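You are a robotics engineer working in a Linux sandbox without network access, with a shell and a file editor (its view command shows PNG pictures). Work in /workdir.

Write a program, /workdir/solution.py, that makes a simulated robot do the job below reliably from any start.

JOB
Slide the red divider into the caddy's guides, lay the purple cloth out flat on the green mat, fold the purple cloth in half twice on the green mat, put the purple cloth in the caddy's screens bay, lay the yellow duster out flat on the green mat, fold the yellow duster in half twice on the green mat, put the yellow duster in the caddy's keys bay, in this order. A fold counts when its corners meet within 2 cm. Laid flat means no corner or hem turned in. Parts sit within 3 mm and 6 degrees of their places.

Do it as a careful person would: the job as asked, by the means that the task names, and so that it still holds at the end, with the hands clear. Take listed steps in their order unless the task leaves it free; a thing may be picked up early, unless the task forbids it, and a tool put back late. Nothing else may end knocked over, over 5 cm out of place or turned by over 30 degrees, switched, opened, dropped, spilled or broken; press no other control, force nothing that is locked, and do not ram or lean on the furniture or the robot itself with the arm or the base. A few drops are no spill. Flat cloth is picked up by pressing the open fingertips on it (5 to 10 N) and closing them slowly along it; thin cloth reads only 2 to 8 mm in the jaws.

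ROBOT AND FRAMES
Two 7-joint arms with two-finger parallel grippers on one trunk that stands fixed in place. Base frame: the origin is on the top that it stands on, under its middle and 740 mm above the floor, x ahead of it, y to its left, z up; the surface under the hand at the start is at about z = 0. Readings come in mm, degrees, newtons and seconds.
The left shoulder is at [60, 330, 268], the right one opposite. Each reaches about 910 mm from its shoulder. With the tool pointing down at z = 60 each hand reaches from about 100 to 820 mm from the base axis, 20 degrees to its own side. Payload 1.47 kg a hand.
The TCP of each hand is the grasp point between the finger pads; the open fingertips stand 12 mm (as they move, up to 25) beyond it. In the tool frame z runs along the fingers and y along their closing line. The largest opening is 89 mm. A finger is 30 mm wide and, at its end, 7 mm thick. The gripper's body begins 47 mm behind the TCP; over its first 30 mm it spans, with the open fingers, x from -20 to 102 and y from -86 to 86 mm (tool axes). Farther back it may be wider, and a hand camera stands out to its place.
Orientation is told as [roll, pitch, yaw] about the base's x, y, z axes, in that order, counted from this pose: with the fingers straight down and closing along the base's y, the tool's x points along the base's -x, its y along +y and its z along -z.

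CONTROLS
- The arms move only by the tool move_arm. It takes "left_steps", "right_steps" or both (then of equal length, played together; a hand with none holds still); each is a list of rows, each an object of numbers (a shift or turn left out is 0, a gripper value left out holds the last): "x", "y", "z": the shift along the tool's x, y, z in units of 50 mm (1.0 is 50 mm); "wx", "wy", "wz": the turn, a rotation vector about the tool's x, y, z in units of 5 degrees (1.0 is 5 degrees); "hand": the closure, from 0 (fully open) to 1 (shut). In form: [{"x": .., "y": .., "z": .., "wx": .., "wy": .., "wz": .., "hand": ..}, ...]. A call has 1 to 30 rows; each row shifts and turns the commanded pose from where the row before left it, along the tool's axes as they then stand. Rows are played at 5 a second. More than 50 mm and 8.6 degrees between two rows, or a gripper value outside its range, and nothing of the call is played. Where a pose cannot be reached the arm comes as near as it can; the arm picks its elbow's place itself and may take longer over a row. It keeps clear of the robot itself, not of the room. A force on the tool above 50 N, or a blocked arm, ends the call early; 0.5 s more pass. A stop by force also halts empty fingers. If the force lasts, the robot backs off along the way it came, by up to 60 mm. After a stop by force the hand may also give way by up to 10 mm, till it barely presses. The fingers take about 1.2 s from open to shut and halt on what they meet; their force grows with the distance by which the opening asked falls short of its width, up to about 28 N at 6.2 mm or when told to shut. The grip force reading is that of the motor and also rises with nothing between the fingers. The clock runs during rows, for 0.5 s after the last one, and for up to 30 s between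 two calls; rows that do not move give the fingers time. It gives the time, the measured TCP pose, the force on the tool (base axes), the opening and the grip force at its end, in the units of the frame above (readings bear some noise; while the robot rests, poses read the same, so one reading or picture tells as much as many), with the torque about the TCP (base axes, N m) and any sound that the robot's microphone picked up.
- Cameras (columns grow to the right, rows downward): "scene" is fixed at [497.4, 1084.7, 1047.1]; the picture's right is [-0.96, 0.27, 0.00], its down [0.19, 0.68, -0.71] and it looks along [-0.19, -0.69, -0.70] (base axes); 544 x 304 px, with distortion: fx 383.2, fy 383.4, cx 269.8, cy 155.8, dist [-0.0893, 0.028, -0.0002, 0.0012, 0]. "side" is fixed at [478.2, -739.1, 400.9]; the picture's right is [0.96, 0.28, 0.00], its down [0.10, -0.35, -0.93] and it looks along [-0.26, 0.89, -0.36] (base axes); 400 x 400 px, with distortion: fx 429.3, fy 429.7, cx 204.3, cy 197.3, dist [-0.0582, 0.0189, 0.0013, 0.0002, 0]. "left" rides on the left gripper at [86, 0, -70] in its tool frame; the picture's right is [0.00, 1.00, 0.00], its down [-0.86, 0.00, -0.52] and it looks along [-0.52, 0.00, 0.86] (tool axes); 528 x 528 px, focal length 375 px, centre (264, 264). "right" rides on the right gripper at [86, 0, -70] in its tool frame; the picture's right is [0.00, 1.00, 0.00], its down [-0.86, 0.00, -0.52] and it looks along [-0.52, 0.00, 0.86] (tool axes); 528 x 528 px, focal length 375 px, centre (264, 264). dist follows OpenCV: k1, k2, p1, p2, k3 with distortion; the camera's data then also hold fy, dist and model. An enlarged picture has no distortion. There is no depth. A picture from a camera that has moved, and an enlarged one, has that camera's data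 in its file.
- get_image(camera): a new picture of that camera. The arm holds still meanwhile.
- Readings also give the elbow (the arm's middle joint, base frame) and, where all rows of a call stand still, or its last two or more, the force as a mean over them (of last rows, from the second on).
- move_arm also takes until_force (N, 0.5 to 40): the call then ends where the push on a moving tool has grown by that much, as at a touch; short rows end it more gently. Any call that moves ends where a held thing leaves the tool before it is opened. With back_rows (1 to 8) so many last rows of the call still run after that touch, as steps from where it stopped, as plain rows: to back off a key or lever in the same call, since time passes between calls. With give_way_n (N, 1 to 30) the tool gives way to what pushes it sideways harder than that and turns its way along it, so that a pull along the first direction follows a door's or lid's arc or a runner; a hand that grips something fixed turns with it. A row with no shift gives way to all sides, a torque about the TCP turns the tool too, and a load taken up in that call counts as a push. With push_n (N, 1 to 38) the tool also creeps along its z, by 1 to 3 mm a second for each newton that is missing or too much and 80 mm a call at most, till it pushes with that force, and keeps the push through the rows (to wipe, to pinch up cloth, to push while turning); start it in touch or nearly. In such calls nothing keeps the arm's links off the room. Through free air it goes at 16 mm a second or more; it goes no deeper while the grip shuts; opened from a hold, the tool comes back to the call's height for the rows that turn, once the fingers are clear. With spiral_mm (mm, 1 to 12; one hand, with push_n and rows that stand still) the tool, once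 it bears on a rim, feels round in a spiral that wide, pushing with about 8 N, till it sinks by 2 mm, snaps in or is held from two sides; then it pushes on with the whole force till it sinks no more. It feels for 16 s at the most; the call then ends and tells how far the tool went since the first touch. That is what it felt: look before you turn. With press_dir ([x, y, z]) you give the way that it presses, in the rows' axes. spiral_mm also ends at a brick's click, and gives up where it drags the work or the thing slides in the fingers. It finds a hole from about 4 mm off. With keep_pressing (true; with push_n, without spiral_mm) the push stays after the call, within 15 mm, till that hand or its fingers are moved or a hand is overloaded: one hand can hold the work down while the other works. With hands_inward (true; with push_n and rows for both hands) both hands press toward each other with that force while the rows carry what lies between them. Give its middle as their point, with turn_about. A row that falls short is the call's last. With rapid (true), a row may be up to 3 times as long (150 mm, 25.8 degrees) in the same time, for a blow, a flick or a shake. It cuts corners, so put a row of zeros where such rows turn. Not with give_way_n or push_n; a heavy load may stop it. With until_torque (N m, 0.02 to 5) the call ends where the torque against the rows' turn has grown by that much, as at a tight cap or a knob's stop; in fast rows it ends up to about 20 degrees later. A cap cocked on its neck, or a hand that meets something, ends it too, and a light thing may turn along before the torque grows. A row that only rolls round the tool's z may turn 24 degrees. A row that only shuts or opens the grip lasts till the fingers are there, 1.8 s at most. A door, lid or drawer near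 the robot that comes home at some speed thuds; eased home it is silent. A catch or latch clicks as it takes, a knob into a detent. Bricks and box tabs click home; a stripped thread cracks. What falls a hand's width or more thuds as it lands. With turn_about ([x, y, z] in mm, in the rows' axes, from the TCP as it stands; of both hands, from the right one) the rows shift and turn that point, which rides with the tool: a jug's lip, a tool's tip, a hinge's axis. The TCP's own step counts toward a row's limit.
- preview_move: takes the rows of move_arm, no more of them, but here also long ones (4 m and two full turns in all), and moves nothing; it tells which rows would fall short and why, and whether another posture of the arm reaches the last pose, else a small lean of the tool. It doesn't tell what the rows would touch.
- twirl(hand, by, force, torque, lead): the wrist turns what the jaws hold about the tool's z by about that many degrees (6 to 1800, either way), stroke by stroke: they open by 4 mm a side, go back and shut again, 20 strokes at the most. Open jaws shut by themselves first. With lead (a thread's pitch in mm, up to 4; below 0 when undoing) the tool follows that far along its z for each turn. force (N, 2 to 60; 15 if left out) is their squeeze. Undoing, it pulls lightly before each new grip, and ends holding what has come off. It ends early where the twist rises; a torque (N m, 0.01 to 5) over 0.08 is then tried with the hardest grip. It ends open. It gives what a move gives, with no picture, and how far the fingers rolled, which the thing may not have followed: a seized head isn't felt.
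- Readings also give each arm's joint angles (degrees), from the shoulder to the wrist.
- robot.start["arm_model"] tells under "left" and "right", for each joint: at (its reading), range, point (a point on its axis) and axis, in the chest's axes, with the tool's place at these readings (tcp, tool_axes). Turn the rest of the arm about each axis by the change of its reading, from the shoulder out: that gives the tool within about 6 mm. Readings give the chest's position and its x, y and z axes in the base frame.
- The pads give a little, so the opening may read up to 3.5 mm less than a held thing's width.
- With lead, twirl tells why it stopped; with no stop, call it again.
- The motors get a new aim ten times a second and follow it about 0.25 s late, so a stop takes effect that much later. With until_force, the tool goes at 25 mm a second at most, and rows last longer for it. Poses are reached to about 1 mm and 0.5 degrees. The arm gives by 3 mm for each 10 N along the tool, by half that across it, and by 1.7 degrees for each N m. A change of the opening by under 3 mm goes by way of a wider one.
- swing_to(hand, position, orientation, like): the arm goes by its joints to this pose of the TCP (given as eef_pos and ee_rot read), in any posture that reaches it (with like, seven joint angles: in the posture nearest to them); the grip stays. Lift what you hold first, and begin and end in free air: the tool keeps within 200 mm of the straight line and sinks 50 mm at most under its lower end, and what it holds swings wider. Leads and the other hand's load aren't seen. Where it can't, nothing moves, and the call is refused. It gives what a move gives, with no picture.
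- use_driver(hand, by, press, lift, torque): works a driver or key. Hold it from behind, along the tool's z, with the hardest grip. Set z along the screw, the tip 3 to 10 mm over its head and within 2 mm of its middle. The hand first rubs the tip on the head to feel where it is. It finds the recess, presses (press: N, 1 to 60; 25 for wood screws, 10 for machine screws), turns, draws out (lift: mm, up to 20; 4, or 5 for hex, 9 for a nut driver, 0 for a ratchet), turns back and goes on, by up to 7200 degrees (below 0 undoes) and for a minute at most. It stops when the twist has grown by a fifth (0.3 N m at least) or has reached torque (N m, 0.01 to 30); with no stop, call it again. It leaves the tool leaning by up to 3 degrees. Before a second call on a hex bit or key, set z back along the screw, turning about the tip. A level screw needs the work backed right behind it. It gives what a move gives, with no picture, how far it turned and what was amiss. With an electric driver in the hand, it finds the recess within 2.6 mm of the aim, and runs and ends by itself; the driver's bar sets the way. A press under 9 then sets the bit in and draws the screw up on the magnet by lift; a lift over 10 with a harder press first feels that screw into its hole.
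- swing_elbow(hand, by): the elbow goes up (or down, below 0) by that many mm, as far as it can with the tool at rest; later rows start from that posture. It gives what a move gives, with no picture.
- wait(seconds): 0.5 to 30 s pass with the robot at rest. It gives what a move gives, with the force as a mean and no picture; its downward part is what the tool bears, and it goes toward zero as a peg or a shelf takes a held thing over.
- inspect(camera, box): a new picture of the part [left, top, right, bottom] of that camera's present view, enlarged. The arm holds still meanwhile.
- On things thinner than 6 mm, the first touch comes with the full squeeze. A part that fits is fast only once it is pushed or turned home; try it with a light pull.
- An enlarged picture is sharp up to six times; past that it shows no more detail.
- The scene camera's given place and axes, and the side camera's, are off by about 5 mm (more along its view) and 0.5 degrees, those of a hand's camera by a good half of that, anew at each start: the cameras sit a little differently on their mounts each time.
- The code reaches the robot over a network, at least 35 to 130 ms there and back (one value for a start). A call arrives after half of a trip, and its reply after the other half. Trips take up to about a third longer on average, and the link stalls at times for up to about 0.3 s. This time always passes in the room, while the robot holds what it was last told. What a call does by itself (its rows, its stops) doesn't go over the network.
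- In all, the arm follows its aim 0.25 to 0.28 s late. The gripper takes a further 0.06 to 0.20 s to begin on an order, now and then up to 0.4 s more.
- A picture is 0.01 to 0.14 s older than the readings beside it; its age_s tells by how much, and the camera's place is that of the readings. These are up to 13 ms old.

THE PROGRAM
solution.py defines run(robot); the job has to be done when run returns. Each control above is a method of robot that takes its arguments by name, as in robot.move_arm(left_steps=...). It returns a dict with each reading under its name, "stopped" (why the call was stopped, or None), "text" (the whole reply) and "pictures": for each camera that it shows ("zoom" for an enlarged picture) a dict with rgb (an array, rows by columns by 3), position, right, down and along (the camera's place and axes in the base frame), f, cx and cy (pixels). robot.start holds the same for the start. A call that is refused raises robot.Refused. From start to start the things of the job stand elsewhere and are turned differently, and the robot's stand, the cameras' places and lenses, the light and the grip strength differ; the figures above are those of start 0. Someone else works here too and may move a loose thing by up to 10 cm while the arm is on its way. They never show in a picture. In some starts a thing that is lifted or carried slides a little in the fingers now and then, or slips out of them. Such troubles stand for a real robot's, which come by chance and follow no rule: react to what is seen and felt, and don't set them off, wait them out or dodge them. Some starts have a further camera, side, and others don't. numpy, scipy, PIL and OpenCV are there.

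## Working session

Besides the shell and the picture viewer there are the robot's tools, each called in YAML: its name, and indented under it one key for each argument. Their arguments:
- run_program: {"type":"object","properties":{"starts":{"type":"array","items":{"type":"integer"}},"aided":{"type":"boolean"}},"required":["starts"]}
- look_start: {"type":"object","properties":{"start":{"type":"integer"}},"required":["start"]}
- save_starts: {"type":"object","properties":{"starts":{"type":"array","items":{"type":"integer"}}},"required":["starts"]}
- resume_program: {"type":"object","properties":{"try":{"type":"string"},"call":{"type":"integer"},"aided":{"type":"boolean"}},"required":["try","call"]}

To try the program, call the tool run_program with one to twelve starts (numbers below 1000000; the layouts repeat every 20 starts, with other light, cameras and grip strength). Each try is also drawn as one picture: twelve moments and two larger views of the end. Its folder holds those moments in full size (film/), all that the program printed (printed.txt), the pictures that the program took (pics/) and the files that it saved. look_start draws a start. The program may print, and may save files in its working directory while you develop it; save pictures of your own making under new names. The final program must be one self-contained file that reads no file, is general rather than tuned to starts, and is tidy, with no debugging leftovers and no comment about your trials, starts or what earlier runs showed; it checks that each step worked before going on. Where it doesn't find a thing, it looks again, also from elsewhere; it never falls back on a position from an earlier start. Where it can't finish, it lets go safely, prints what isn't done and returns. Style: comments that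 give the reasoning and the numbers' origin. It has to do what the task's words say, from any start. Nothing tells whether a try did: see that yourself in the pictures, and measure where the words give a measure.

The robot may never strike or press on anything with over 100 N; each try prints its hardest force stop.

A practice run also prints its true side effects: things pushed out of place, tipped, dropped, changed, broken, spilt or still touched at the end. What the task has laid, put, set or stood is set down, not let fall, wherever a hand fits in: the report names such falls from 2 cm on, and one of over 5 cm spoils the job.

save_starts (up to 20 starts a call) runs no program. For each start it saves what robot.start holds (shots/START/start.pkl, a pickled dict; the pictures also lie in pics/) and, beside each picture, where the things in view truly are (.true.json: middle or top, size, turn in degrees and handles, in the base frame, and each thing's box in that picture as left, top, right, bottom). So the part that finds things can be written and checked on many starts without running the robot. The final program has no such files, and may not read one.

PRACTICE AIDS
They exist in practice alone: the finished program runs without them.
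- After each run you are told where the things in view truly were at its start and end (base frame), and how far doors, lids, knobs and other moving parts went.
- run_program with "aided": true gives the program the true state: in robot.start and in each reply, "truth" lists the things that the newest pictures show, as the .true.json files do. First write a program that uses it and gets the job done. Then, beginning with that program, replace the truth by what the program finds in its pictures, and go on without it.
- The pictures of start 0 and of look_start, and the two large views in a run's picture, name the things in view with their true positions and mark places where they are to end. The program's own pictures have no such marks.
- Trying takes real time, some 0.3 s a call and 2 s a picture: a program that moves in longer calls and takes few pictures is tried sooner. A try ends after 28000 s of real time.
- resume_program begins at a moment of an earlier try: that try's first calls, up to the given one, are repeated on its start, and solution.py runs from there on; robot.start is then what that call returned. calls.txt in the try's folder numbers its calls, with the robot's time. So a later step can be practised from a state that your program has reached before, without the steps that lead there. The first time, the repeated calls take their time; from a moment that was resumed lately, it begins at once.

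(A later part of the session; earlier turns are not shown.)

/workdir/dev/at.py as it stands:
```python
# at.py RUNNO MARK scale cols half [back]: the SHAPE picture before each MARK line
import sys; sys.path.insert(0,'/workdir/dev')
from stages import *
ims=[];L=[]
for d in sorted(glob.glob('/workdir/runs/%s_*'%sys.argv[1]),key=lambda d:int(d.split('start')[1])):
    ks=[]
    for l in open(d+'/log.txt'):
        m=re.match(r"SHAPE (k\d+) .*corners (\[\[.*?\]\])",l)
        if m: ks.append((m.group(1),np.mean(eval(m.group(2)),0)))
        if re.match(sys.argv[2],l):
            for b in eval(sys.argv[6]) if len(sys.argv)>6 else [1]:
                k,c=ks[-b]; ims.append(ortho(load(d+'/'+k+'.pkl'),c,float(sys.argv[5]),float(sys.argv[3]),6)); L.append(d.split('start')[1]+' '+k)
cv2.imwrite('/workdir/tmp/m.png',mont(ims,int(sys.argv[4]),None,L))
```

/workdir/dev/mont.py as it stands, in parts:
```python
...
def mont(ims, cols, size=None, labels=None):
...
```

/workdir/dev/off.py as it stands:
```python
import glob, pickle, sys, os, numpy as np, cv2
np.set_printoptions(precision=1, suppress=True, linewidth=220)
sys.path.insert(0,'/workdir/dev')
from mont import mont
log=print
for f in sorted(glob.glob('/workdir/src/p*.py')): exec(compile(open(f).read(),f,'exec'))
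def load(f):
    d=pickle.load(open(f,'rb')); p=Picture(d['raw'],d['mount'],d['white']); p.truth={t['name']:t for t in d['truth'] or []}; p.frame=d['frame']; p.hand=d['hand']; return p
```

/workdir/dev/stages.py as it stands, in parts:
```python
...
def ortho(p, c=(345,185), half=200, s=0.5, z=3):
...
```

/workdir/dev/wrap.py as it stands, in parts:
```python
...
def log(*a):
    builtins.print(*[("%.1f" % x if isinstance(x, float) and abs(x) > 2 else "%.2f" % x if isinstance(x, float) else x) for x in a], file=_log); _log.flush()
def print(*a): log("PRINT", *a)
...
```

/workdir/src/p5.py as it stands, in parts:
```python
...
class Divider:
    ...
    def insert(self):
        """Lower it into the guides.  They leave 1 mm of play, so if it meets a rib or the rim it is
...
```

run_program:
  starts: [20,21,22,23,24,25,26,27,28,29,30,31]
  aided: true

```text
start 20: the program ran to its end; ended at 735 s after 333 calls; force stops 1, the hardest at 50 N; side effects: none; picture: runs/044_start20/film.png
truly, at the start (base frame, mm): red divider middle [303.0, -27.0, 34.0], turned -1.0 degrees; purple cloth middle [249.0, 497.0, 20.0], its own corners [[263.0, 506.0, 1.0], [242.0, 410.0, 1.0], [243.0, 420.0, 2.0], [193.0, 580.0, 1.0]], 21% lying open; green mat top [320.0, 190.0, 2.0], turned 90.0 degrees; caddy's screens bay top [240.0, -165.0, 4.0], turned -90.0 degrees; yellow duster middle [456.0, 494.0, 20.0], its own corners [[497.0, 484.0, 1.0], [463.0, 382.0, 1.0], [393.0, 466.0, 38.0], [493.0, 584.0, 1.0]], 28% lying open; caddy's keys bay top [420.0, -165.0, 4.0], turned -90.0 degrees; divider stand middle [303.0, -27.0, 11.0], turned -1.0 degrees; cleaning caddy middle [330.0, -165.0, 23.0], turned -90.0 degrees
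truly, at the end (base frame, mm): red divider middle [331.0, -165.0, 33.0], turned 90.0 degrees; purple cloth middle [256.0, -132.0, 22.0], its own corners [[330.0, -27.0, 20.0], [192.0, -69.0, 50.0], [199.0, -145.0, 9.0], [188.0, -79.0, 22.0]], 35% lying open; green mat top [320.0, 190.0, 2.0], turned 90.0 degrees; caddy's screens bay top [240.0, -165.0, 4.0], turned -90.0 degrees; yellow duster middle [418.0, -176.0, 8.0], its own corners [[360.0, -122.0, 5.0], [372.0, -137.0, 6.0], [364.0, -99.0, 5.0], [361.0, -113.0, 5.0]], 26% lying open; caddy's keys bay top [420.0, -165.0, 4.0], turned -90.0 degrees; cleaning caddy middle [330.0, -165.0, 23.0], turned -90.0 degrees; divider stand middle [303.0, -27.0, 11.0], turned -1.0 degrees; lead plug middle [260.0, -408.0, 7.0], turned 0.0 degrees; lead plug middle [296.0, -428.0, 7.0], turned 0.0 degrees; lead plug middle [188.0, -398.0, 7.0], turned 0.0 degrees

start 21: the program ran to its end; ended at 849 s after 371 calls; force stops 0; side effects: none; picture: runs/044_start21/film.png
truly, at the start (base frame, mm): red divider middle [203.0, -25.0, 34.0], turned -8.0 degrees; purple cloth middle [248.0, 497.0, 20.0], its own corners [[263.0, 506.0, 1.0], [242.0, 410.0, 1.0], [242.0, 420.0, 2.0], [193.0, 580.0, 1.0]], 21% lying open; green mat top [320.0, 190.0, 2.0], turned 90.0 degrees; caddy's screens bay top [240.0, -165.0, 4.0], turned -90.0 degrees; yellow duster middle [456.0, 494.0, 20.0], its own corners [[497.0, 484.0, 1.0], [463.0, 382.0, 1.0], [393.0, 466.0, 38.0], [493.0, 584.0, 1.0]], 28% lying open; caddy's keys bay top [420.0, -165.0, 4.0], turned -90.0 degrees; cleaning caddy middle [330.0, -165.0, 23.0], turned -90.0 degrees; divider stand middle [203.0, -25.0, 11.0], turned -8.0 degrees
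truly, at the end (base frame, mm): red divider middle [329.0, -164.0, 33.0], turned 90.0 degrees; purple cloth middle [236.0, -164.0, 8.0], its own corners [[172.0, -121.0, 20.0], [178.0, -101.0, 14.0], [174.0, -105.0, 12.0], [184.0, -106.0, 5.0]], 25% lying open; green mat top [320.0, 190.0, 2.0], turned 90.0 degrees; caddy's screens bay top [239.0, -165.0, 4.0], turned -90.0 degrees; yellow duster middle [350.0, 167.0, 4.0], its own corners [[473.0, 39.0, 3.0], [227.0, 48.0, 17.0], [226.0, 299.0, 5.0], [474.0, 279.0, 15.0]], 98% lying open; caddy's keys bay top [419.0, -165.0, 4.0], turned -90.0 degrees; divider stand middle [203.0, -25.0, 11.0], turned -8.0 degrees; cleaning caddy middle [329.0, -165.0, 23.0], turned -90.0 degrees; lead plug middle [260.0, -408.0, 7.0], turned 0.0 degrees; lead plug middle [296.0, -428.0, 7.0], turned 0.0 degrees; lead plug middle [188.0, -398.0, 7.0], turned 0.0 degrees; lead plug middle [224.0, -448.0, 7.0], turned 0.0 degrees

start 22: the program ran to its end; ended at 706 s after 304 calls; force stops 0; side effects: none; picture: runs/044_start22/film.png
truly, at the start (base frame, mm): red divider middle [270.0, -32.0, 34.0], turned -4.0 degrees; purple cloth middle [248.0, 497.0, 20.0], its own corners [[263.0, 506.0, 1.0], [242.0, 410.0, 1.0], [242.0, 420.0, 2.0], [193.0, 580.0, 1.0]], 21% lying open; green mat top [320.0, 190.0, 2.0], turned 90.0 degrees; caddy's screens bay top [240.0, -165.0, 4.0], turned -90.0 degrees; yellow duster middle [456.0, 494.0, 20.0], its own corners [[497.0, 484.0, 1.0], [463.0, 382.0, 1.0], [393.0, 466.0, 38.0], [493.0, 584.0, 1.0]], 28% lying open; caddy's keys bay top [420.0, -165.0, 4.0], turned -90.0 degrees; divider stand middle [270.0, -32.0, 11.0], turned -4.0 degrees; cleaning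 caddy middle [330.0, -165.0, 23.0], turned -90.0 degrees
truly, at the end (base frame, mm): red divider middle [329.0, -164.0, 33.0], turned 90.0 degrees; purple cloth middle [235.0, -164.0, 9.0], its own corners [[175.0, -101.0, 11.0], [172.0, -104.0, 5.0], [175.0, -124.0, 22.0], [188.0, -94.0, 9.0]], 26% lying open; green mat top [320.0, 190.0, 2.0], turned 90.0 degrees; caddy's screens bay top [240.0, -164.0, 4.0], turned -90.0 degrees; yellow duster middle [416.0, -167.0, 8.0], its own corners [[374.0, -152.0, 30.0], [380.0, -111.0, 6.0], [350.0, -110.0, 5.0], [351.0, -112.0, 5.0]], 25% lying open; caddy's keys bay top [420.0, -164.0, 4.0], turned -90.0 degrees; cleaning caddy middle [330.0, -164.0, 23.0], turned -90.0 degrees; divider stand middle [270.0, -35.0, 11.0], turned -4.0 degrees; lead plug middle [260.0, -408.0, 7.0], turned 0.0 degrees; lead plug middle [296.0, -428.0, 7.0], turned 0.0 degrees; lead plug middle [188.0, -398.0, 7.0], turned 0.0 degrees

start 23: the program ran to its end; ended at 627 s after 272 calls; force stops 0; side effects: none; picture: runs/044_start23/film.png
truly, at the start (base frame, mm): red divider middle [307.0, -29.0, 34.0], turned 1.0 degrees; purple cloth middle [248.0, 497.0, 20.0], its own corners [[263.0, 506.0, 1.0], [242.0, 410.0, 1.0], [242.0, 420.0, 2.0], [193.0, 580.0, 1.0]], 21% lying open; green mat top [320.0, 190.0, 2.0], turned 90.0 degrees; caddy's screens bay top [240.0, -165.0, 4.0], turned -90.0 degrees; yellow duster middle [456.0, 494.0, 20.0], its own corners [[497.0, 484.0, 1.0], [463.0, 382.0, 1.0], [393.0, 466.0, 38.0], [493.0, 584.0, 1.0]], 28% lying open; caddy's keys bay top [420.0, -165.0, 4.0], turned -90.0 degrees; divider stand middle [307.0, -29.0, 11.0], turned 1.0 degrees; cleaning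 caddy middle [330.0, -165.0, 23.0], turned -90.0 degrees
truly, at the end (base frame, mm): red divider middle [331.0, -165.0, 33.0], turned 90.0 degrees; purple cloth middle [242.0, -151.0, 9.0], its own corners [[207.0, -78.0, 26.0], [207.0, -78.0, 33.0], [154.0, -122.0, 6.0], [181.0, -103.0, 5.0]], 30% lying open; green mat top [320.0, 190.0, 2.0], turned 90.0 degrees; caddy's screens bay top [241.0, -165.0, 4.0], turned -90.0 degrees; yellow duster middle [431.0, -123.0, 28.0], its own corners [[406.0, -28.0, 48.0], [389.0, -78.0, 29.0], [334.0, -180.0, 20.0], [365.0, -76.0, 67.0]], 33% lying open; caddy's keys bay top [421.0, -165.0, 4.0], turned -90.0 degrees; cleaning caddy middle [331.0, -165.0, 23.0], turned -90.0 degrees; divider stand middle [307.0, -29.0, 11.0], turned 2.0 degrees; lead plug middle [260.0, -408.0, 7.0], turned 0.0 degrees

start 24: the program ran to its end; ended at 688 s after 302 calls; force stops 0; side effects: none; picture: runs/044_start24/film.png
truly, at the start (base frame, mm): red divider middle [227.0, -31.0, 34.0], turned 3.0 degrees; purple cloth middle [248.0, 497.0, 20.0], its own corners [[263.0, 506.0, 1.0], [242.0, 410.0, 1.0], [242.0, 420.0, 2.0], [193.0, 580.0, 1.0]], 21% lying open; green mat top [320.0, 190.0, 2.0], turned 90.0 degrees; caddy's screens bay top [240.0, -165.0, 4.0], turned -90.0 degrees; yellow duster middle [456.0, 494.0, 20.0], its own corners [[497.0, 484.0, 1.0], [463.0, 382.0, 1.0], [393.0, 466.0, 38.0], [493.0, 584.0, 1.0]], 28% lying open; caddy's keys bay top [420.0, -165.0, 4.0], turned -90.0 degrees; divider stand middle [227.0, -31.0, 11.0], turned 3.0 degrees; cleaning caddy middle [330.0, -165.0, 23.0], turned -90.0 degrees
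truly, at the end (base frame, mm): red divider middle [330.0, -164.0, 33.0], turned 90.0 degrees; purple cloth middle [237.0, -158.0, 8.0], its own corners [[178.0, -92.0, 5.0], [189.0, -89.0, 16.0], [172.0, -110.0, 6.0], [175.0, -100.0, 5.0]], 26% lying open; green mat top [320.0, 190.0, 2.0], turned 90.0 degrees; caddy's screens bay top [241.0, -165.0, 4.0], turned -90.0 degrees; yellow duster middle [419.0, -171.0, 9.0], its own corners [[357.0, -101.0, 14.0], [358.0, -128.0, 5.0], [353.0, -131.0, 6.0], [362.0, -102.0, 13.0]], 26% lying open; caddy's keys bay top [421.0, -165.0, 4.0], turned -90.0 degrees; cleaning caddy middle [331.0, -165.0, 23.0], turned -90.0 degrees; divider stand middle [227.0, -32.0, 11.0], turned 3.0 degrees; lead plug middle [260.0, -408.0, 7.0], turned 0.0 degrees; lead plug middle [296.0, -428.0, 7.0], turned 0.0 degrees; lead plug middle [188.0, -398.0, 7.0], turned 0.0 degrees

start 25: the program ran to its end; ended at 712 s after 298 calls; force stops 0; side effects: none; picture: runs/044_start25/film.png
truly, at the start (base frame, mm): red divider middle [286.0, -30.0, 34.0], turned -1.0 degrees; purple cloth middle [249.0, 497.0, 20.0], its own corners [[263.0, 506.0, 1.0], [242.0, 410.0, 1.0], [243.0, 420.0, 2.0], [193.0, 580.0, 1.0]], 21% lying open; green mat top [320.0, 190.0, 2.0], turned 90.0 degrees; caddy's screens bay top [240.0, -165.0, 4.0], turned -90.0 degrees; yellow duster middle [456.0, 494.0, 20.0], its own corners [[497.0, 484.0, 1.0], [463.0, 382.0, 1.0], [393.0, 466.0, 38.0], [493.0, 584.0, 1.0]], 28% lying open; caddy's keys bay top [420.0, -165.0, 4.0], turned -90.0 degrees; divider stand middle [286.0, -30.0, 11.0], turned -1.0 degrees; cleaning caddy middle [330.0, -165.0, 23.0], turned -90.0 degrees
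truly, at the end (base frame, mm): red divider middle [329.0, -165.0, 33.0], turned 90.0 degrees; purple cloth middle [250.0, -134.0, 17.0], its own corners [[258.0, -41.0, 41.0], [271.0, -58.0, 65.0], [156.0, -119.0, 10.0], [181.0, -92.0, 6.0]], 31% lying open; green mat top [320.0, 190.0, 2.0], turned 90.0 degrees; caddy's screens bay top [240.0, -165.0, 4.0], turned -90.0 degrees; yellow duster middle [415.0, -171.0, 8.0], its own corners [[353.0, -116.0, 5.0], [368.0, -128.0, 6.0], [355.0, -103.0, 15.0], [354.0, -115.0, 13.0]], 26% lying open; caddy's keys bay top [420.0, -165.0, 4.0], turned -90.0 degrees; cleaning caddy middle [330.0, -165.0, 23.0], turned -90.0 degrees; divider stand middle [286.0, -32.0, 11.0], turned -2.0 degrees; lead plug middle [260.0, -408.0, 7.0], turned 0.0 degrees; lead plug middle [296.0, -428.0, 7.0], turned 0.0 degrees; lead plug middle [188.0, -398.0, 7.0], turned 0.0 degrees

start 26: the program ran to its end; ended at 693 s after 293 calls; force stops 0; side effects: none; picture: runs/044_start26/film.png
truly, at the start (base frame, mm): red divider middle [260.0, -25.0, 34.0], turned -7.0 degrees; purple cloth middle [249.0, 497.0, 20.0], its own corners [[263.0, 506.0, 1.0], [242.0, 410.0, 1.0], [243.0, 420.0, 2.0], [193.0, 580.0, 1.0]], 21% lying open; green mat top [320.0, 190.0, 2.0], turned 90.0 degrees; caddy's screens bay top [240.0, -165.0, 4.0], turned -90.0 degrees; yellow duster middle [456.0, 494.0, 20.0], its own corners [[497.0, 484.0, 1.0], [463.0, 382.0, 1.0], [393.0, 466.0, 38.0], [493.0, 584.0, 1.0]], 28% lying open; caddy's keys bay top [420.0, -165.0, 4.0], turned -90.0 degrees; divider stand middle [260.0, -25.0, 11.0], turned -7.0 degrees; cleaning caddy middle [330.0, -165.0, 23.0], turned -90.0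 degrees
truly, at the end (base frame, mm): red divider middle [329.0, -164.0, 33.0], turned 90.0 degrees; purple cloth middle [236.0, -164.0, 8.0], its own corners [[172.0, -113.0, 20.0], [175.0, -101.0, 16.0], [171.0, -113.0, 8.0], [175.0, -112.0, 5.0]], 26% lying open; green mat top [320.0, 190.0, 2.0], turned 90.0 degrees; caddy's screens bay top [239.0, -165.0, 4.0], turned -90.0 degrees; yellow duster middle [436.0, -168.0, 9.0], its own corners [[395.0, -99.0, 24.0], [395.0, -91.0, 5.0], [333.0, -187.0, 12.0], [441.0, -85.0, 23.0]], 31% lying open; caddy's keys bay top [419.0, -164.0, 4.0], turned -90.0 degrees; cleaning caddy middle [329.0, -165.0, 23.0], turned -90.0 degrees; divider stand middle [260.0, -25.0, 11.0], turned -7.0 degrees; lead plug middle [260.0, -408.0, 7.0], turned 0.0 degrees; lead plug middle [296.0, -428.0, 7.0], turned 0.0 degrees; lead plug middle [188.0, -398.0, 7.0], turned 0.0 degrees

start 27: the program ran to its end; ended at 657 s after 284 calls; force stops 1, the hardest at 50 N; side effects: none; picture: runs/044_start27/film.png
truly, at the start (base frame, mm): red divider middle [314.0, -27.0, 34.0], turned -2.0 degrees; purple cloth middle [248.0, 497.0, 20.0], its own corners [[263.0, 506.0, 1.0], [242.0, 410.0, 1.0], [242.0, 420.0, 2.0], [193.0, 580.0, 1.0]], 21% lying open; green mat top [320.0, 190.0, 2.0], turned 90.0 degrees; caddy's screens bay top [240.0, -165.0, 4.0], turned -90.0 degrees; yellow duster middle [456.0, 494.0, 20.0], its own corners [[497.0, 484.0, 1.0], [463.0, 382.0, 1.0], [393.0, 466.0, 38.0], [493.0, 584.0, 1.0]], 28% lying open; caddy's keys bay top [420.0, -165.0, 4.0], turned -90.0 degrees; divider stand middle [314.0, -27.0, 11.0], turned -2.0 degrees; cleaning caddy middle [330.0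, -165.0, 23.0], turned -90.0 degrees
truly, at the end (base frame, mm): red divider middle [330.0, -164.0, 33.0], turned 90.0 degrees; purple cloth middle [241.0, -163.0, 8.0], its own corners [[180.0, -123.0, 5.0], [184.0, -84.0, 15.0], [184.0, -93.0, 17.0], [178.0, -128.0, 5.0]], 28% lying open; green mat top [320.0, 190.0, 2.0], turned 90.0 degrees; caddy's screens bay top [240.0, -165.0, 4.0], turned -90.0 degrees; yellow duster middle [350.0, 169.0, 4.0], its own corners [[218.0, 45.0, 3.0], [227.0, 294.0, 11.0], [478.0, 294.0, 7.0], [467.0, 45.0, 14.0]], 96% lying open; caddy's keys bay top [420.0, -165.0, 4.0], turned -90.0 degrees; divider stand middle [314.0, -27.0, 11.0], turned -2.0 degrees

start 28: the program ran to its end; ended at 738 s after 319 calls; force stops 1, the hardest at 50 N; side effects: none; picture: runs/044_start28/film.png
truly, at the start (base frame, mm): red divider middle [296.0, -26.0, 34.0], turned -4.0 degrees; purple cloth middle [248.0, 497.0, 20.0], its own corners [[263.0, 506.0, 1.0], [242.0, 410.0, 1.0], [242.0, 420.0, 2.0], [193.0, 580.0, 1.0]], 21% lying open; green mat top [320.0, 190.0, 2.0], turned 90.0 degrees; caddy's screens bay top [240.0, -165.0, 4.0], turned -90.0 degrees; yellow duster middle [456.0, 494.0, 20.0], its own corners [[497.0, 484.0, 1.0], [463.0, 382.0, 1.0], [393.0, 466.0, 38.0], [493.0, 584.0, 1.0]], 28% lying open; caddy's keys bay top [420.0, -165.0, 4.0], turned -90.0 degrees; divider stand middle [296.0, -26.0, 11.0], turned -4.0 degrees; cleaning caddy middle [330.0, -165.0, 23.0], turned -90.0 degrees
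truly, at the end (base frame, mm): red divider middle [329.0, -165.0, 33.0], turned 90.0 degrees; purple cloth middle [238.0, -173.0, 8.0], its own corners [[175.0, -127.0, 8.0], [178.0, -129.0, 5.0], [178.0, -106.0, 17.0], [176.0, -99.0, 7.0]], 28% lying open; green mat top [320.0, 190.0, 2.0], turned 90.0 degrees; caddy's screens bay top [240.0, -165.0, 4.0], turned -90.0 degrees; yellow duster middle [413.0, -164.0, 9.0], its own corners [[334.0, -146.0, 26.0], [368.0, -117.0, 11.0], [358.0, -110.0, 13.0], [399.0, -89.0, 20.0]], 30% lying open; caddy's keys bay top [420.0, -165.0, 4.0], turned -90.0 degrees; cleaning caddy middle [330.0, -165.0, 23.0], turned -90.0 degrees; divider stand middle [296.0, -26.0, 11.0], turned -5.0 degrees; lead plug middle [260.0, -408.0, 7.0], turned 0.0 degrees; lead plug middle [296.0, -428.0, 7.0], turned 0.0 degrees

start 29: the program ran to its end; ended at 825 s after 352 calls; force stops 0; side effects: none; picture: runs/044_start29/film.png
truly, at the start (base frame, mm): red divider middle [292.0, -31.0, 34.0], turned 5.0 degrees; purple cloth middle [249.0, 497.0, 20.0], its own corners [[263.0, 506.0, 1.0], [242.0, 410.0, 1.0], [243.0, 420.0, 2.0], [193.0, 580.0, 1.0]], 21% lying open; green mat top [320.0, 190.0, 2.0], turned 90.0 degrees; caddy's screens bay top [240.0, -165.0, 4.0], turned -90.0 degrees; yellow duster middle [456.0, 494.0, 20.0], its own corners [[497.0, 484.0, 1.0], [463.0, 382.0, 1.0], [393.0, 466.0, 38.0], [493.0, 584.0, 1.0]], 28% lying open; caddy's keys bay top [420.0, -165.0, 4.0], turned -90.0 degrees; divider stand middle [292.0, -31.0, 11.0], turned 5.0 degrees; cleaning caddy middle [330.0, -165.0, 23.0], turned -90.0 degrees
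truly, at the end (base frame, mm): red divider middle [329.0, -164.0, 33.0], turned 90.0 degrees; purple cloth middle [244.0, -167.0, 9.0], its own corners [[170.0, -119.0, 5.0], [192.0, -102.0, 14.0], [182.0, -117.0, 13.0], [172.0, -118.0, 5.0]], 25% lying open; green mat top [320.0, 190.0, 2.0], turned 90.0 degrees; caddy's screens bay top [240.0, -165.0, 4.0], turned -90.0 degrees; yellow duster middle [341.0, 151.0, 4.0], its own corners [[223.0, 14.0, 3.0], [205.0, 263.0, 13.0], [461.0, 286.0, 3.0], [475.0, 35.0, 9.0]], 99% lying open; caddy's keys bay top [420.0, -165.0, 4.0], turned -90.0 degrees; cleaning caddy middle [330.0, -165.0, 23.0], turned -90.0 degrees; divider stand middle [292.0, -31.0, 11.0], turned 5.0 degrees; lead plug middle [296.0, -428.0, 7.0], turned 0.0 degrees; lead plug middle [188.0, -398.0, 7.0], turned 0.0 degrees

start 30: the program ran to its end; ended at 726 s after 313 calls; force stops 0; side effects: none; picture: runs/044_start30/film.png
truly, at the start (base frame, mm): red divider middle [285.0, -29.0, 34.0], turned -6.0 degrees; purple cloth middle [248.0, 497.0, 20.0], its own corners [[263.0, 506.0, 1.0], [242.0, 410.0, 1.0], [242.0, 420.0, 2.0], [193.0, 580.0, 1.0]], 21% lying open; green mat top [320.0, 190.0, 2.0], turned 90.0 degrees; caddy's screens bay top [240.0, -165.0, 4.0], turned -90.0 degrees; yellow duster middle [456.0, 494.0, 20.0], its own corners [[497.0, 484.0, 1.0], [463.0, 382.0, 1.0], [393.0, 466.0, 38.0], [493.0, 584.0, 1.0]], 28% lying open; caddy's keys bay top [420.0, -165.0, 4.0], turned -90.0 degrees; divider stand middle [285.0, -29.0, 11.0], turned -6.0 degrees; cleaning caddy middle [330.0, -165.0, 23.0], turned -90.0 degrees
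truly, at the end (base frame, mm): red divider middle [329.0, -165.0, 33.0], turned 90.0 degrees; purple cloth middle [236.0, -162.0, 8.0], its own corners [[175.0, -102.0, 22.0], [178.0, -97.0, 10.0], [177.0, -109.0, 5.0], [180.0, -107.0, 5.0]], 25% lying open; green mat top [320.0, 190.0, 2.0], turned 90.0 degrees; caddy's screens bay top [239.0, -165.0, 4.0], turned -90.0 degrees; yellow duster middle [348.0, 164.0, 4.0], its own corners [[465.0, 287.0, 15.0], [475.0, 41.0, 9.0], [221.0, 41.0, 14.0], [236.0, 279.0, 11.0]], 99% lying open; caddy's keys bay top [419.0, -165.0, 4.0], turned -90.0 degrees; divider stand middle [285.0, -29.0, 11.0], turned -6.0 degrees; cleaning caddy middle [329.0, -165.0, 23.0], turned -90.0 degrees

start 31: the program ran to its end; ended at 626 s after 271 calls; force stops 0; side effects: none; picture: runs/044_start31/film.png
truly, at the start (base frame, mm): red divider middle [230.0, -26.0, 34.0], turned -6.0 degrees; purple cloth middle [249.0, 497.0, 20.0], its own corners [[263.0, 506.0, 1.0], [242.0, 410.0, 1.0], [243.0, 420.0, 2.0], [193.0, 580.0, 1.0]], 21% lying open; green mat top [320.0, 190.0, 2.0], turned 90.0 degrees; caddy's screens bay top [240.0, -165.0, 4.0], turned -90.0 degrees; yellow duster middle [456.0, 494.0, 20.0], its own corners [[497.0, 484.0, 1.0], [463.0, 382.0, 1.0], [393.0, 466.0, 38.0], [493.0, 584.0, 1.0]], 28% lying open; caddy's keys bay top [420.0, -165.0, 4.0], turned -90.0 degrees; divider stand middle [230.0, -26.0, 11.0], turned -6.0 degrees; cleaning caddy middle [330.0, -165.0, 23.0], turned -90.0 degrees
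truly, at the end (base frame, mm): red divider middle [330.0, -166.0, 33.0], turned 90.0 degrees; purple cloth middle [235.0, -166.0, 10.0], its own corners [[166.0, -117.0, 8.0], [195.0, -124.0, 5.0], [173.0, -118.0, 23.0], [170.0, -114.0, 6.0]], 25% lying open; green mat top [320.0, 190.0, 2.0], turned 90.0 degrees; caddy's screens bay top [240.0, -165.0, 4.0], turned -90.0 degrees; yellow duster middle [421.0, -166.0, 8.0], its own corners [[364.0, -102.0, 9.0], [365.0, -114.0, 7.0], [357.0, -115.0, 7.0], [367.0, -101.0, 18.0]], 26% lying open; caddy's keys bay top [420.0, -165.0, 4.0], turned -90.0 degrees; cleaning caddy middle [330.0, -165.0, 23.0], turned -90.0 degrees; divider stand middle [230.0, -27.0, 11.0], turned -6.0 degrees; lead plug middle [260.0, -408.0, 7.0], turned 0.0 degrees; lead plug middle [296.0, -428.0, 7.0], turned 0.0 degrees; lead plug middle [188.0, -398.0, 7.0], turned 0.0 degrees
```

```bash
cd /workdir; python3 dev/sum.py 044 | sed 's/i i i/I/g; s/^\(..\) C[^0-9]*\(f[-0-9. f]*\)\?[ sp]*/\1 /' | cut -c1-260; python3 dev/at.py 044 "FLAT|FOLD1" 0.62 10 145; cp tmp/m.png tmp/m1.png; python3 dev/at.py 044 "PEEK2|FOLD2|STOWED" 1.1 9 95
```

```text
20 4 20 36 42.0 0 D S335 part S215 S226 FLAT F1:7 (83) I F2:84 (179) ST:176 | 9 20 56 42.0 6 D S318 part S185 S196 S211 I !#257 x S214 I FLAT F1:24 (37) I F2:38 (31) ST:38 | T1496
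21 4 10 46 34.0 6 D S337 part S197 S210 S200 I FLAT F1:20 (26) I F2:26 (42) ST:24 | 9 10 36 34.0 6 D !#213 x S325 part S194 S208 !#248 !#249 D S335 part !#276 S190 S192 S194 I sm I i S209 I sm i EXC T1675
22 9 20 36 34.0 6 D S335 part S215 S217 S206 I FLAT F1:32 (33) I F2:25 (46) ST:35 | 4 10 56 42.0 0 D S327 part S185 S196 S215 I sm i FLAT F1:40 (56) I F2:33 (46) ST:54 | T1451
23 4 10 46 34.0 6 D S335 part S209 S214 FLAT F1:4 (15) I F2:10 (89) ST:73 | 9 10 36 34.0 6 D S322 part S194 S210 S212 I FLAT F1:26 (169) I F2:162 (153) ST:170 | T1304
24 9 20 56 34.0 6 D S335 part S214 S226 FLAT F1:5 (11) I F2:9 (47) ST:28 | 4 10 46 42.0 6 D S332 part S191 S205 S186 I sm i i S207 I FLAT F1:7 (43) I F2:25 (36) ST:31 | T1454
25 9 10 56 42.0 6 D S335 part S218 S230 FLAT F1:18 (33) I F2:29 (138) ST:141 | 4 20 46 42.0 6 D S326 part S202 S215 S224 I S210 I FLAT F1:20 (29) I F2:28 (33) ST:29 | T1405
26 4 20 36 42.0 0 D S335 part S220 S228 S206 I FLAT F1:13 (24) I F2:23 (33) ST:15 | 9 20 56 42.0 6 D S325 part S194 S210 S208 I FLAT F1:19 (150) I F2:158 (150) ST:148 | T1460
27 4 10 36 42.0 0 D S335 part S215 S225 FLAT F1:6 (43) I F2:43 (37) ST:45 | 9 10 56 42.0 6 D S317 part S187 S194 S212 I !#221 S214 I sm i S207 I sm i EXC T1288
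28 4 20 36 34.0 0 D S207 S218 S209 I !#118 FLAT !#126 F1:26 (31) I F2:31 (38) ST:30 | 9 20 56 34.0 6 D S335 part S192 S207 S211 I sm S202 I FLAT !#274 F1:10 (147) I F2:123 (125) ST:86 | T1455
29 4 10 46 34.0 6 D S335 part S217 S225 FLAT F1:2 (18) I F2:13 (38) ST:29 | 9 10 36 34.0 6 D S326 part x !#218 S200 S197 D S335 part S206 S219 S200 I sm I i S204 I sm i i EXC T1622
30 9 10 56 42.0 6 D S335 part S215 S226 S212 I FLAT F1:22 (44) I F2:28 (29) ST:18 | 4 20 46 42.0 6 D S335 part !#210 S192 S205 !#232 S212 I sm i S194 I sm S200 I EXC T1401
31 4 10 46 34.0 6 D S316 part S196 S204 S197 I sm i FLAT F1:27 (24) I F2:21 (48) ST:29 | 9 10 36 34.0 6 D S321 part S193 S208 FLAT F1:23 (25) I F2:26 (20) ST:20 | T1320
```

View /workdir/tmp/m1.png

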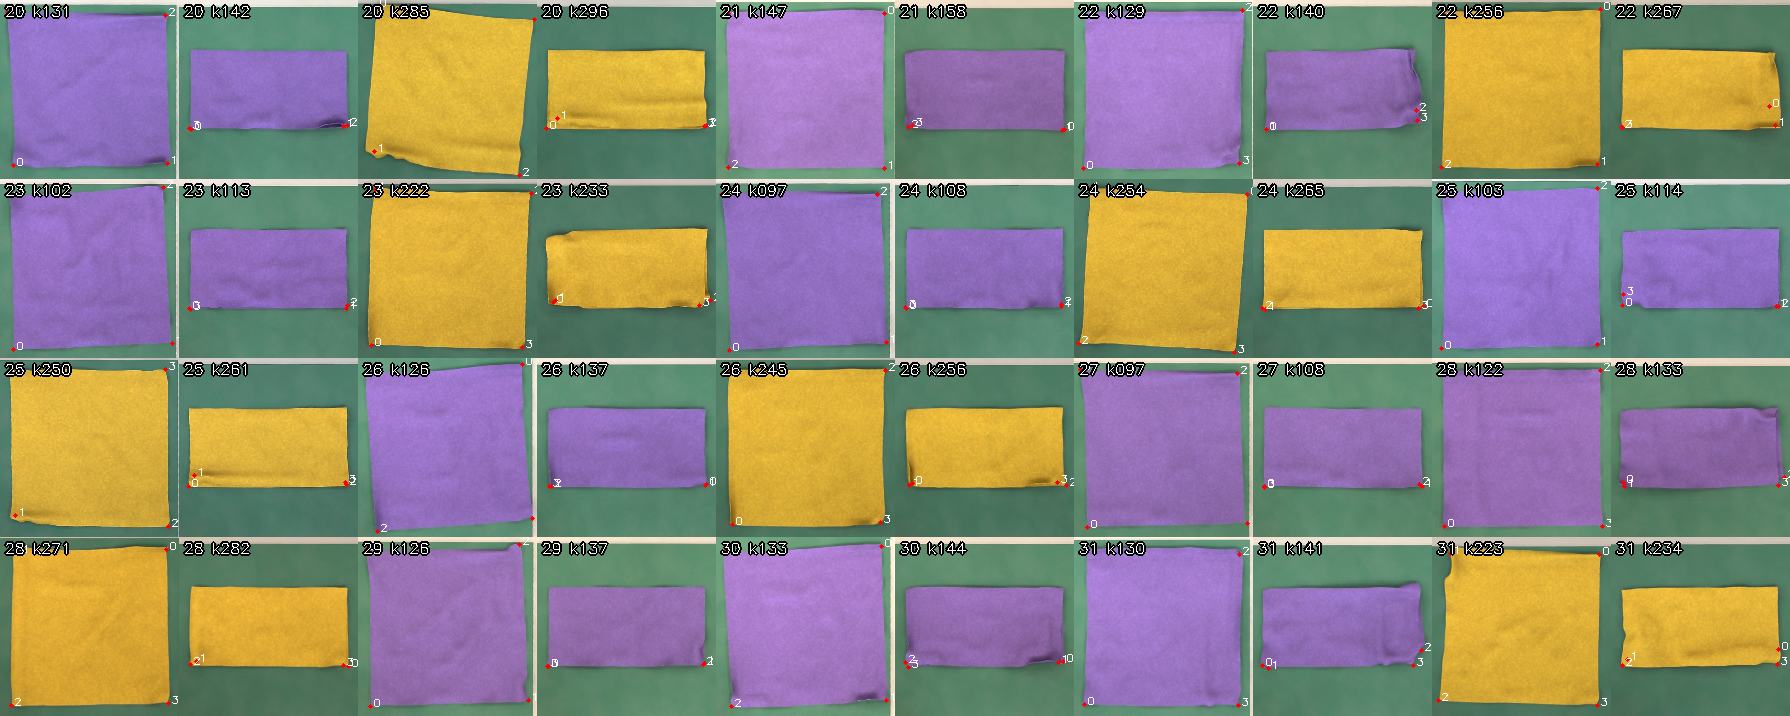

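View /workdir/tmp/m.png

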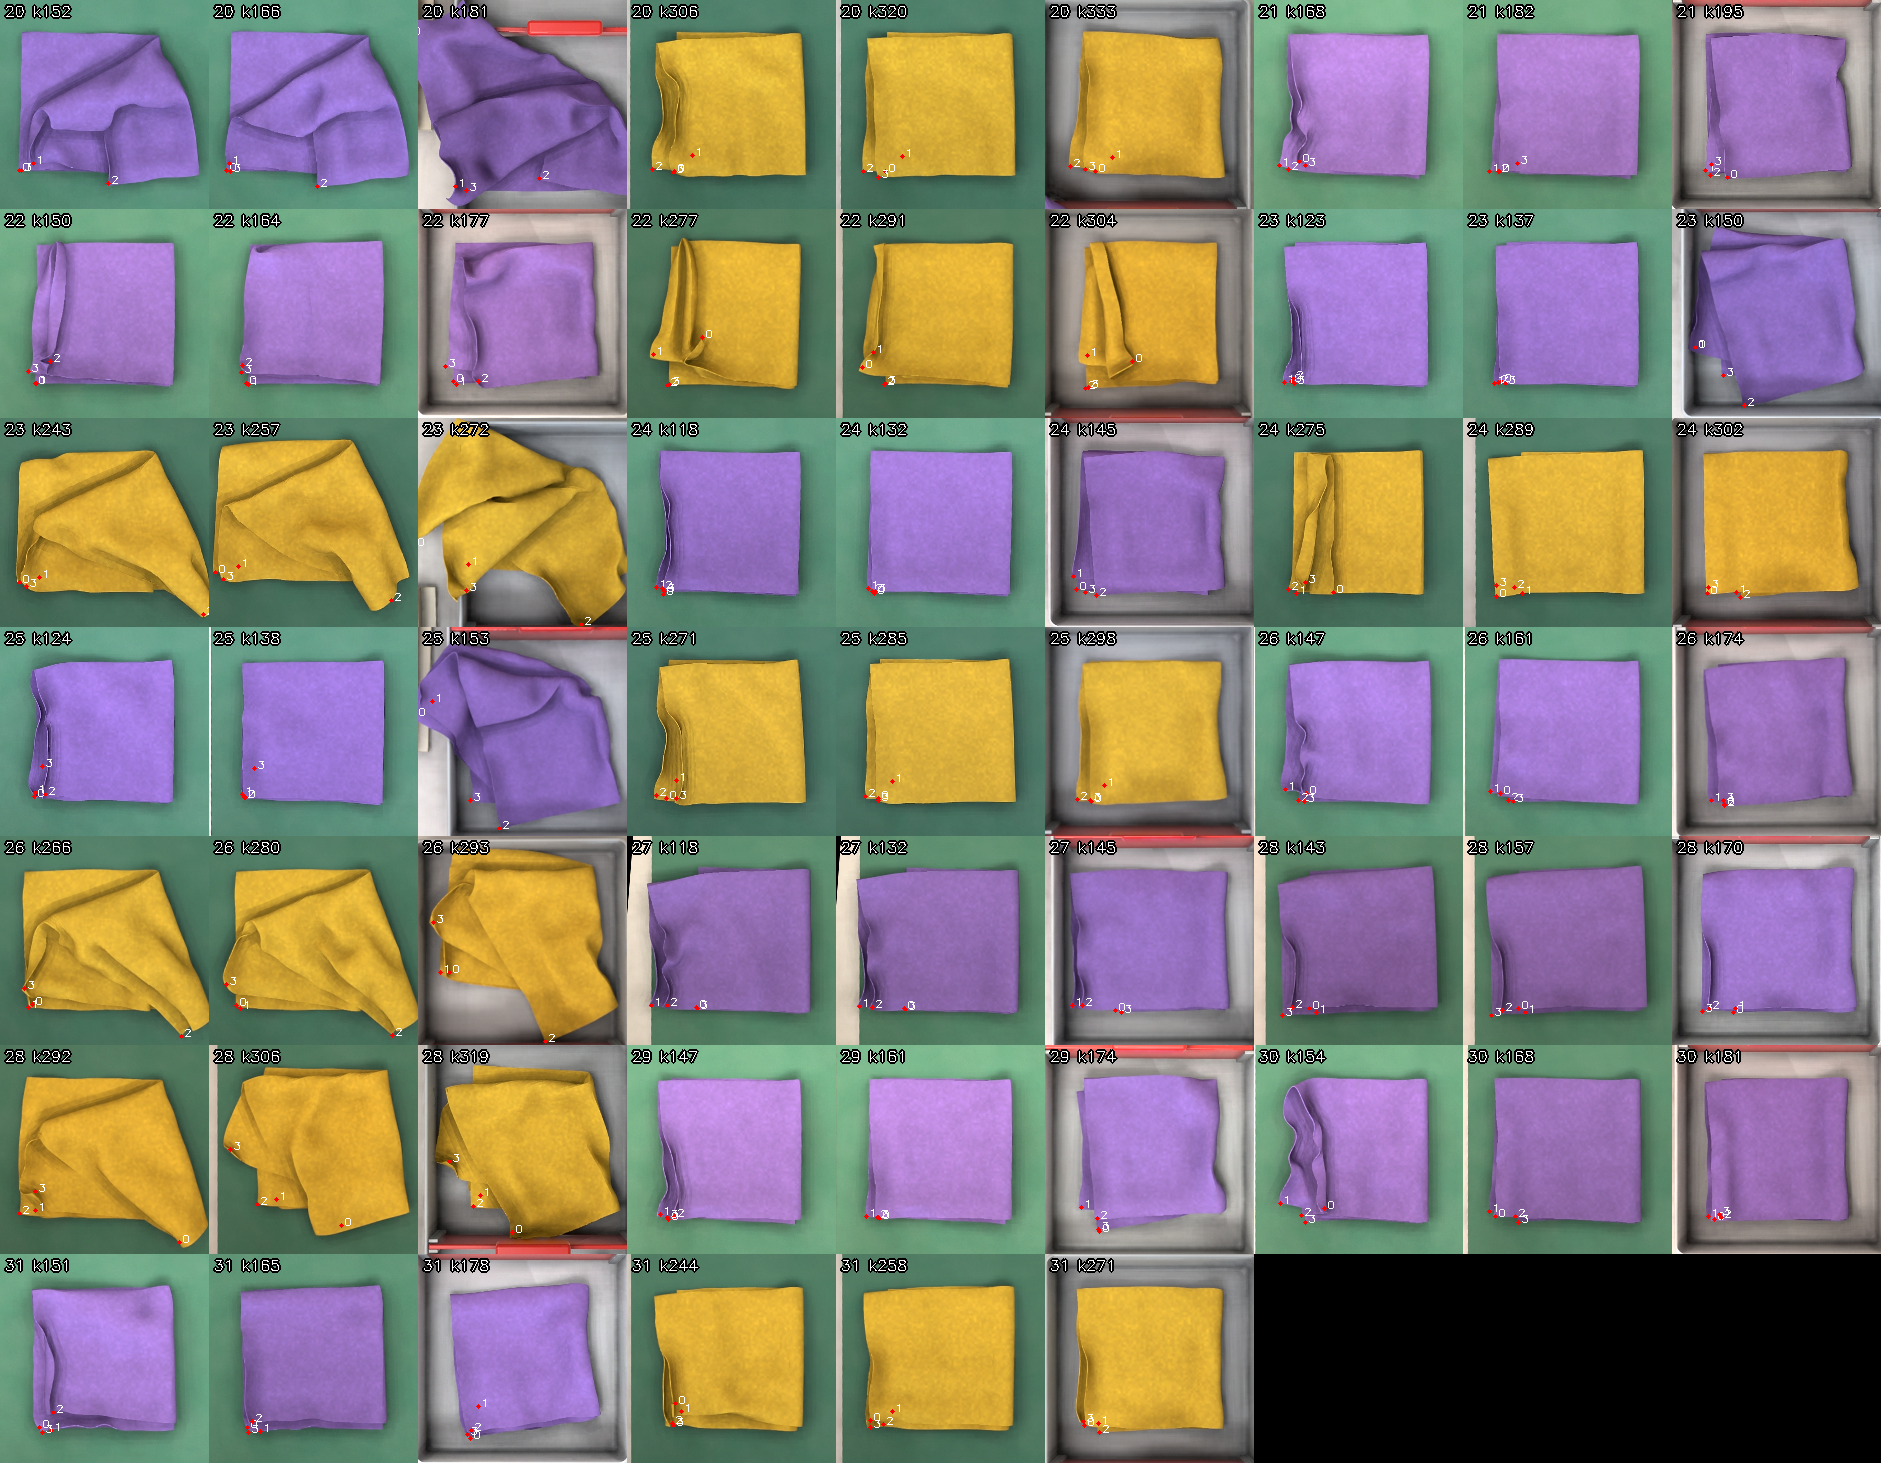

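```bash
cd /workdir && cat > dev/cs.py <<'E'
# cs.py RUN MARKS: truth corners before each mark
import sys,glob,re
for d in sorted(glob.glob('/workdir/runs/%s_*'%sys.argv[1]),key=lambda d:int(d.split('start')[1])):
    out=''
    for l in open(d+'/log.txt'):
        m=re.match(r"\s*TRUTH (k\d+) (\[\[.*\]\])",l)
        if m: k,c=m.group(1),eval(m.group(2))
        m=re.search(r"missing \[(.*?)\]",l)
        if m: ms=[round(float(x)) for x in m.group(1).split()]
        if l.startswith('OPT'): out+='\n'+d.split('start')[1]+' '
        if re.match(sys.argv[2],l): out+=l.split()[0]+' '+' '.join('%d,%d,%d'%tuple(x) for x in c)+(' m%d'%max(ms) if l.startswith('FLAT') else '')+' | '
    print(out[1:])
E
python3 dev/cs.py 044 "FLAT|FOLD1" | grep FLAT
cat > dev/unf.py <<'E'
import sys; sys.path.insert(0,'/workdir/dev')
from stages import *
ims=[];L=[]
for d in sorted(glob.glob('/workdir/runs/%s_*'%sys.argv[1]),key=lambda d:int(d.split('start')[1])):
    on=False
    for l in open(d+'/log.txt'):
        if l.startswith('DRAG'): on=True
        m=re.match(r"SHAPE (k\d+) cover",l)
        if m and on:
            on=False; ims.append(ortho(load(d+'/'+m.group(1)+'.pkl'),(355,168),150,0.75,3)); L.append(d.split('start')[1]+' '+m.group(1))
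o=np.argsort([i[...,2].mean()>i[...,0].mean() for i in ims],kind='stable')
cv2.imwrite('/workdir/tmp/m.png',mont([ims[i] for i in o],8,None,[L[i] for i in o]))
E
python3 dev/unf.py 044
```

```text
20 FLAT 229,286,3 232,37,3 471,40,3 475,296,6 m7 | FOLD1 291,316,3 295,70,14 297,63,14 293,318,3 | 
20 FLAT 483,291,15 250,295,3 211,61,5 462,37,3 m8 | FOLD1 292,319,3 308,301,7 297,61,13 295,64,14 | 
21 FLAT 471,38,14 220,37,6 222,289,12 471,289,10 m4 | FOLD1 293,62,3 291,65,9 297,314,22 300,306,3 | 
22 FLAT 219,293,6 470,293,13 474,37,10 228,42,10 m6 | FOLD1 290,316,15 289,316,3 321,73,3 304,72,31 | 
22 FLAT 476,39,3 227,43,12 221,295,3 468,291,15 m7 | FOLD1 324,80,3 294,70,28 290,319,6 291,318,3 | 
23 FLAT 221,286,3 231,29,3 483,43,3 473,290,12 m3 | FOLD1 291,318,3 292,66,13 296,64,12 290,317,3 | 
23 FLAT 228,296,14 480,289,13 473,38,11 225,52,10 m5 | FOLD1 301,313,29 303,310,3 303,60,4 295,77,21 | 
24 FLAT 219,280,3 233,26,10 472,40,3 472,293,8 m3 | FOLD1 290,317,3 294,67,16 297,67,12 291,318,3 | 
24 FLAT 461,38,3 470,293,13 221,311,10 207,60,3 m2 | FOLD1 295,59,5 291,314,7 293,318,13 293,66,6 | 
25 FLAT 218,295,3 224,43,3 476,43,4 472,295,9 m3 | FOLD1 293,314,3 291,66,4 291,62,3 311,312,3 | 
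25 FLAT 468,293,14 237,283,3 219,37,7 473,41,3 m8 | FOLD1 290,317,3 308,307,5 294,62,14 297,64,11 | 
26 FLAT 472,39,14 224,22,3 204,273,13 459,292,5 m4 | FOLD1 294,60,3 293,63,4 292,311,16 291,314,3 | 
26 FLAT 223,286,15 470,289,12 471,39,12 225,48,10 m8 | FOLD1 297,306,21 293,311,3 293,58,3 299,72,14 | 
27 FLAT 223,284,3 230,27,3 472,42,3 478,295,5 m2 | FOLD1 291,318,4 291,62,13 294,67,10 290,318,3 | 
28 FLAT 224,293,13 472,295,13 476,40,9 224,37,3 m1 | FOLD1 302,313,29 295,312,3 310,54,3 297,64,3 | 
28 FLAT 471,42,14 466,279,3 219,292,6 222,40,3 m5 | FOLD1 291,61,3 299,306,11 295,316,13 292,69,4 | 
29 FLAT 223,285,3 232,31,4 485,45,9 476,292,6 m3 | FOLD1 290,318,3 295,67,6 293,68,5 291,320,3 | 
30 FLAT 471,37,14 223,29,10 212,279,4 463,291,3 m4 | FOLD1 299,62,3 298,70,24 298,317,5 290,313,3 | 
31 FLAT 223,289,9 472,286,13 466,40,16 221,41,8 m7 | FOLD1 295,318,14 290,308,3 320,62,3 296,74,7 | 
31 FLAT 476,48,3 478,289,3 240,307,3 233,51,3 m4 | FOLD1 319,65,6 304,308,11 293,317,8 296,66,3 | 
```

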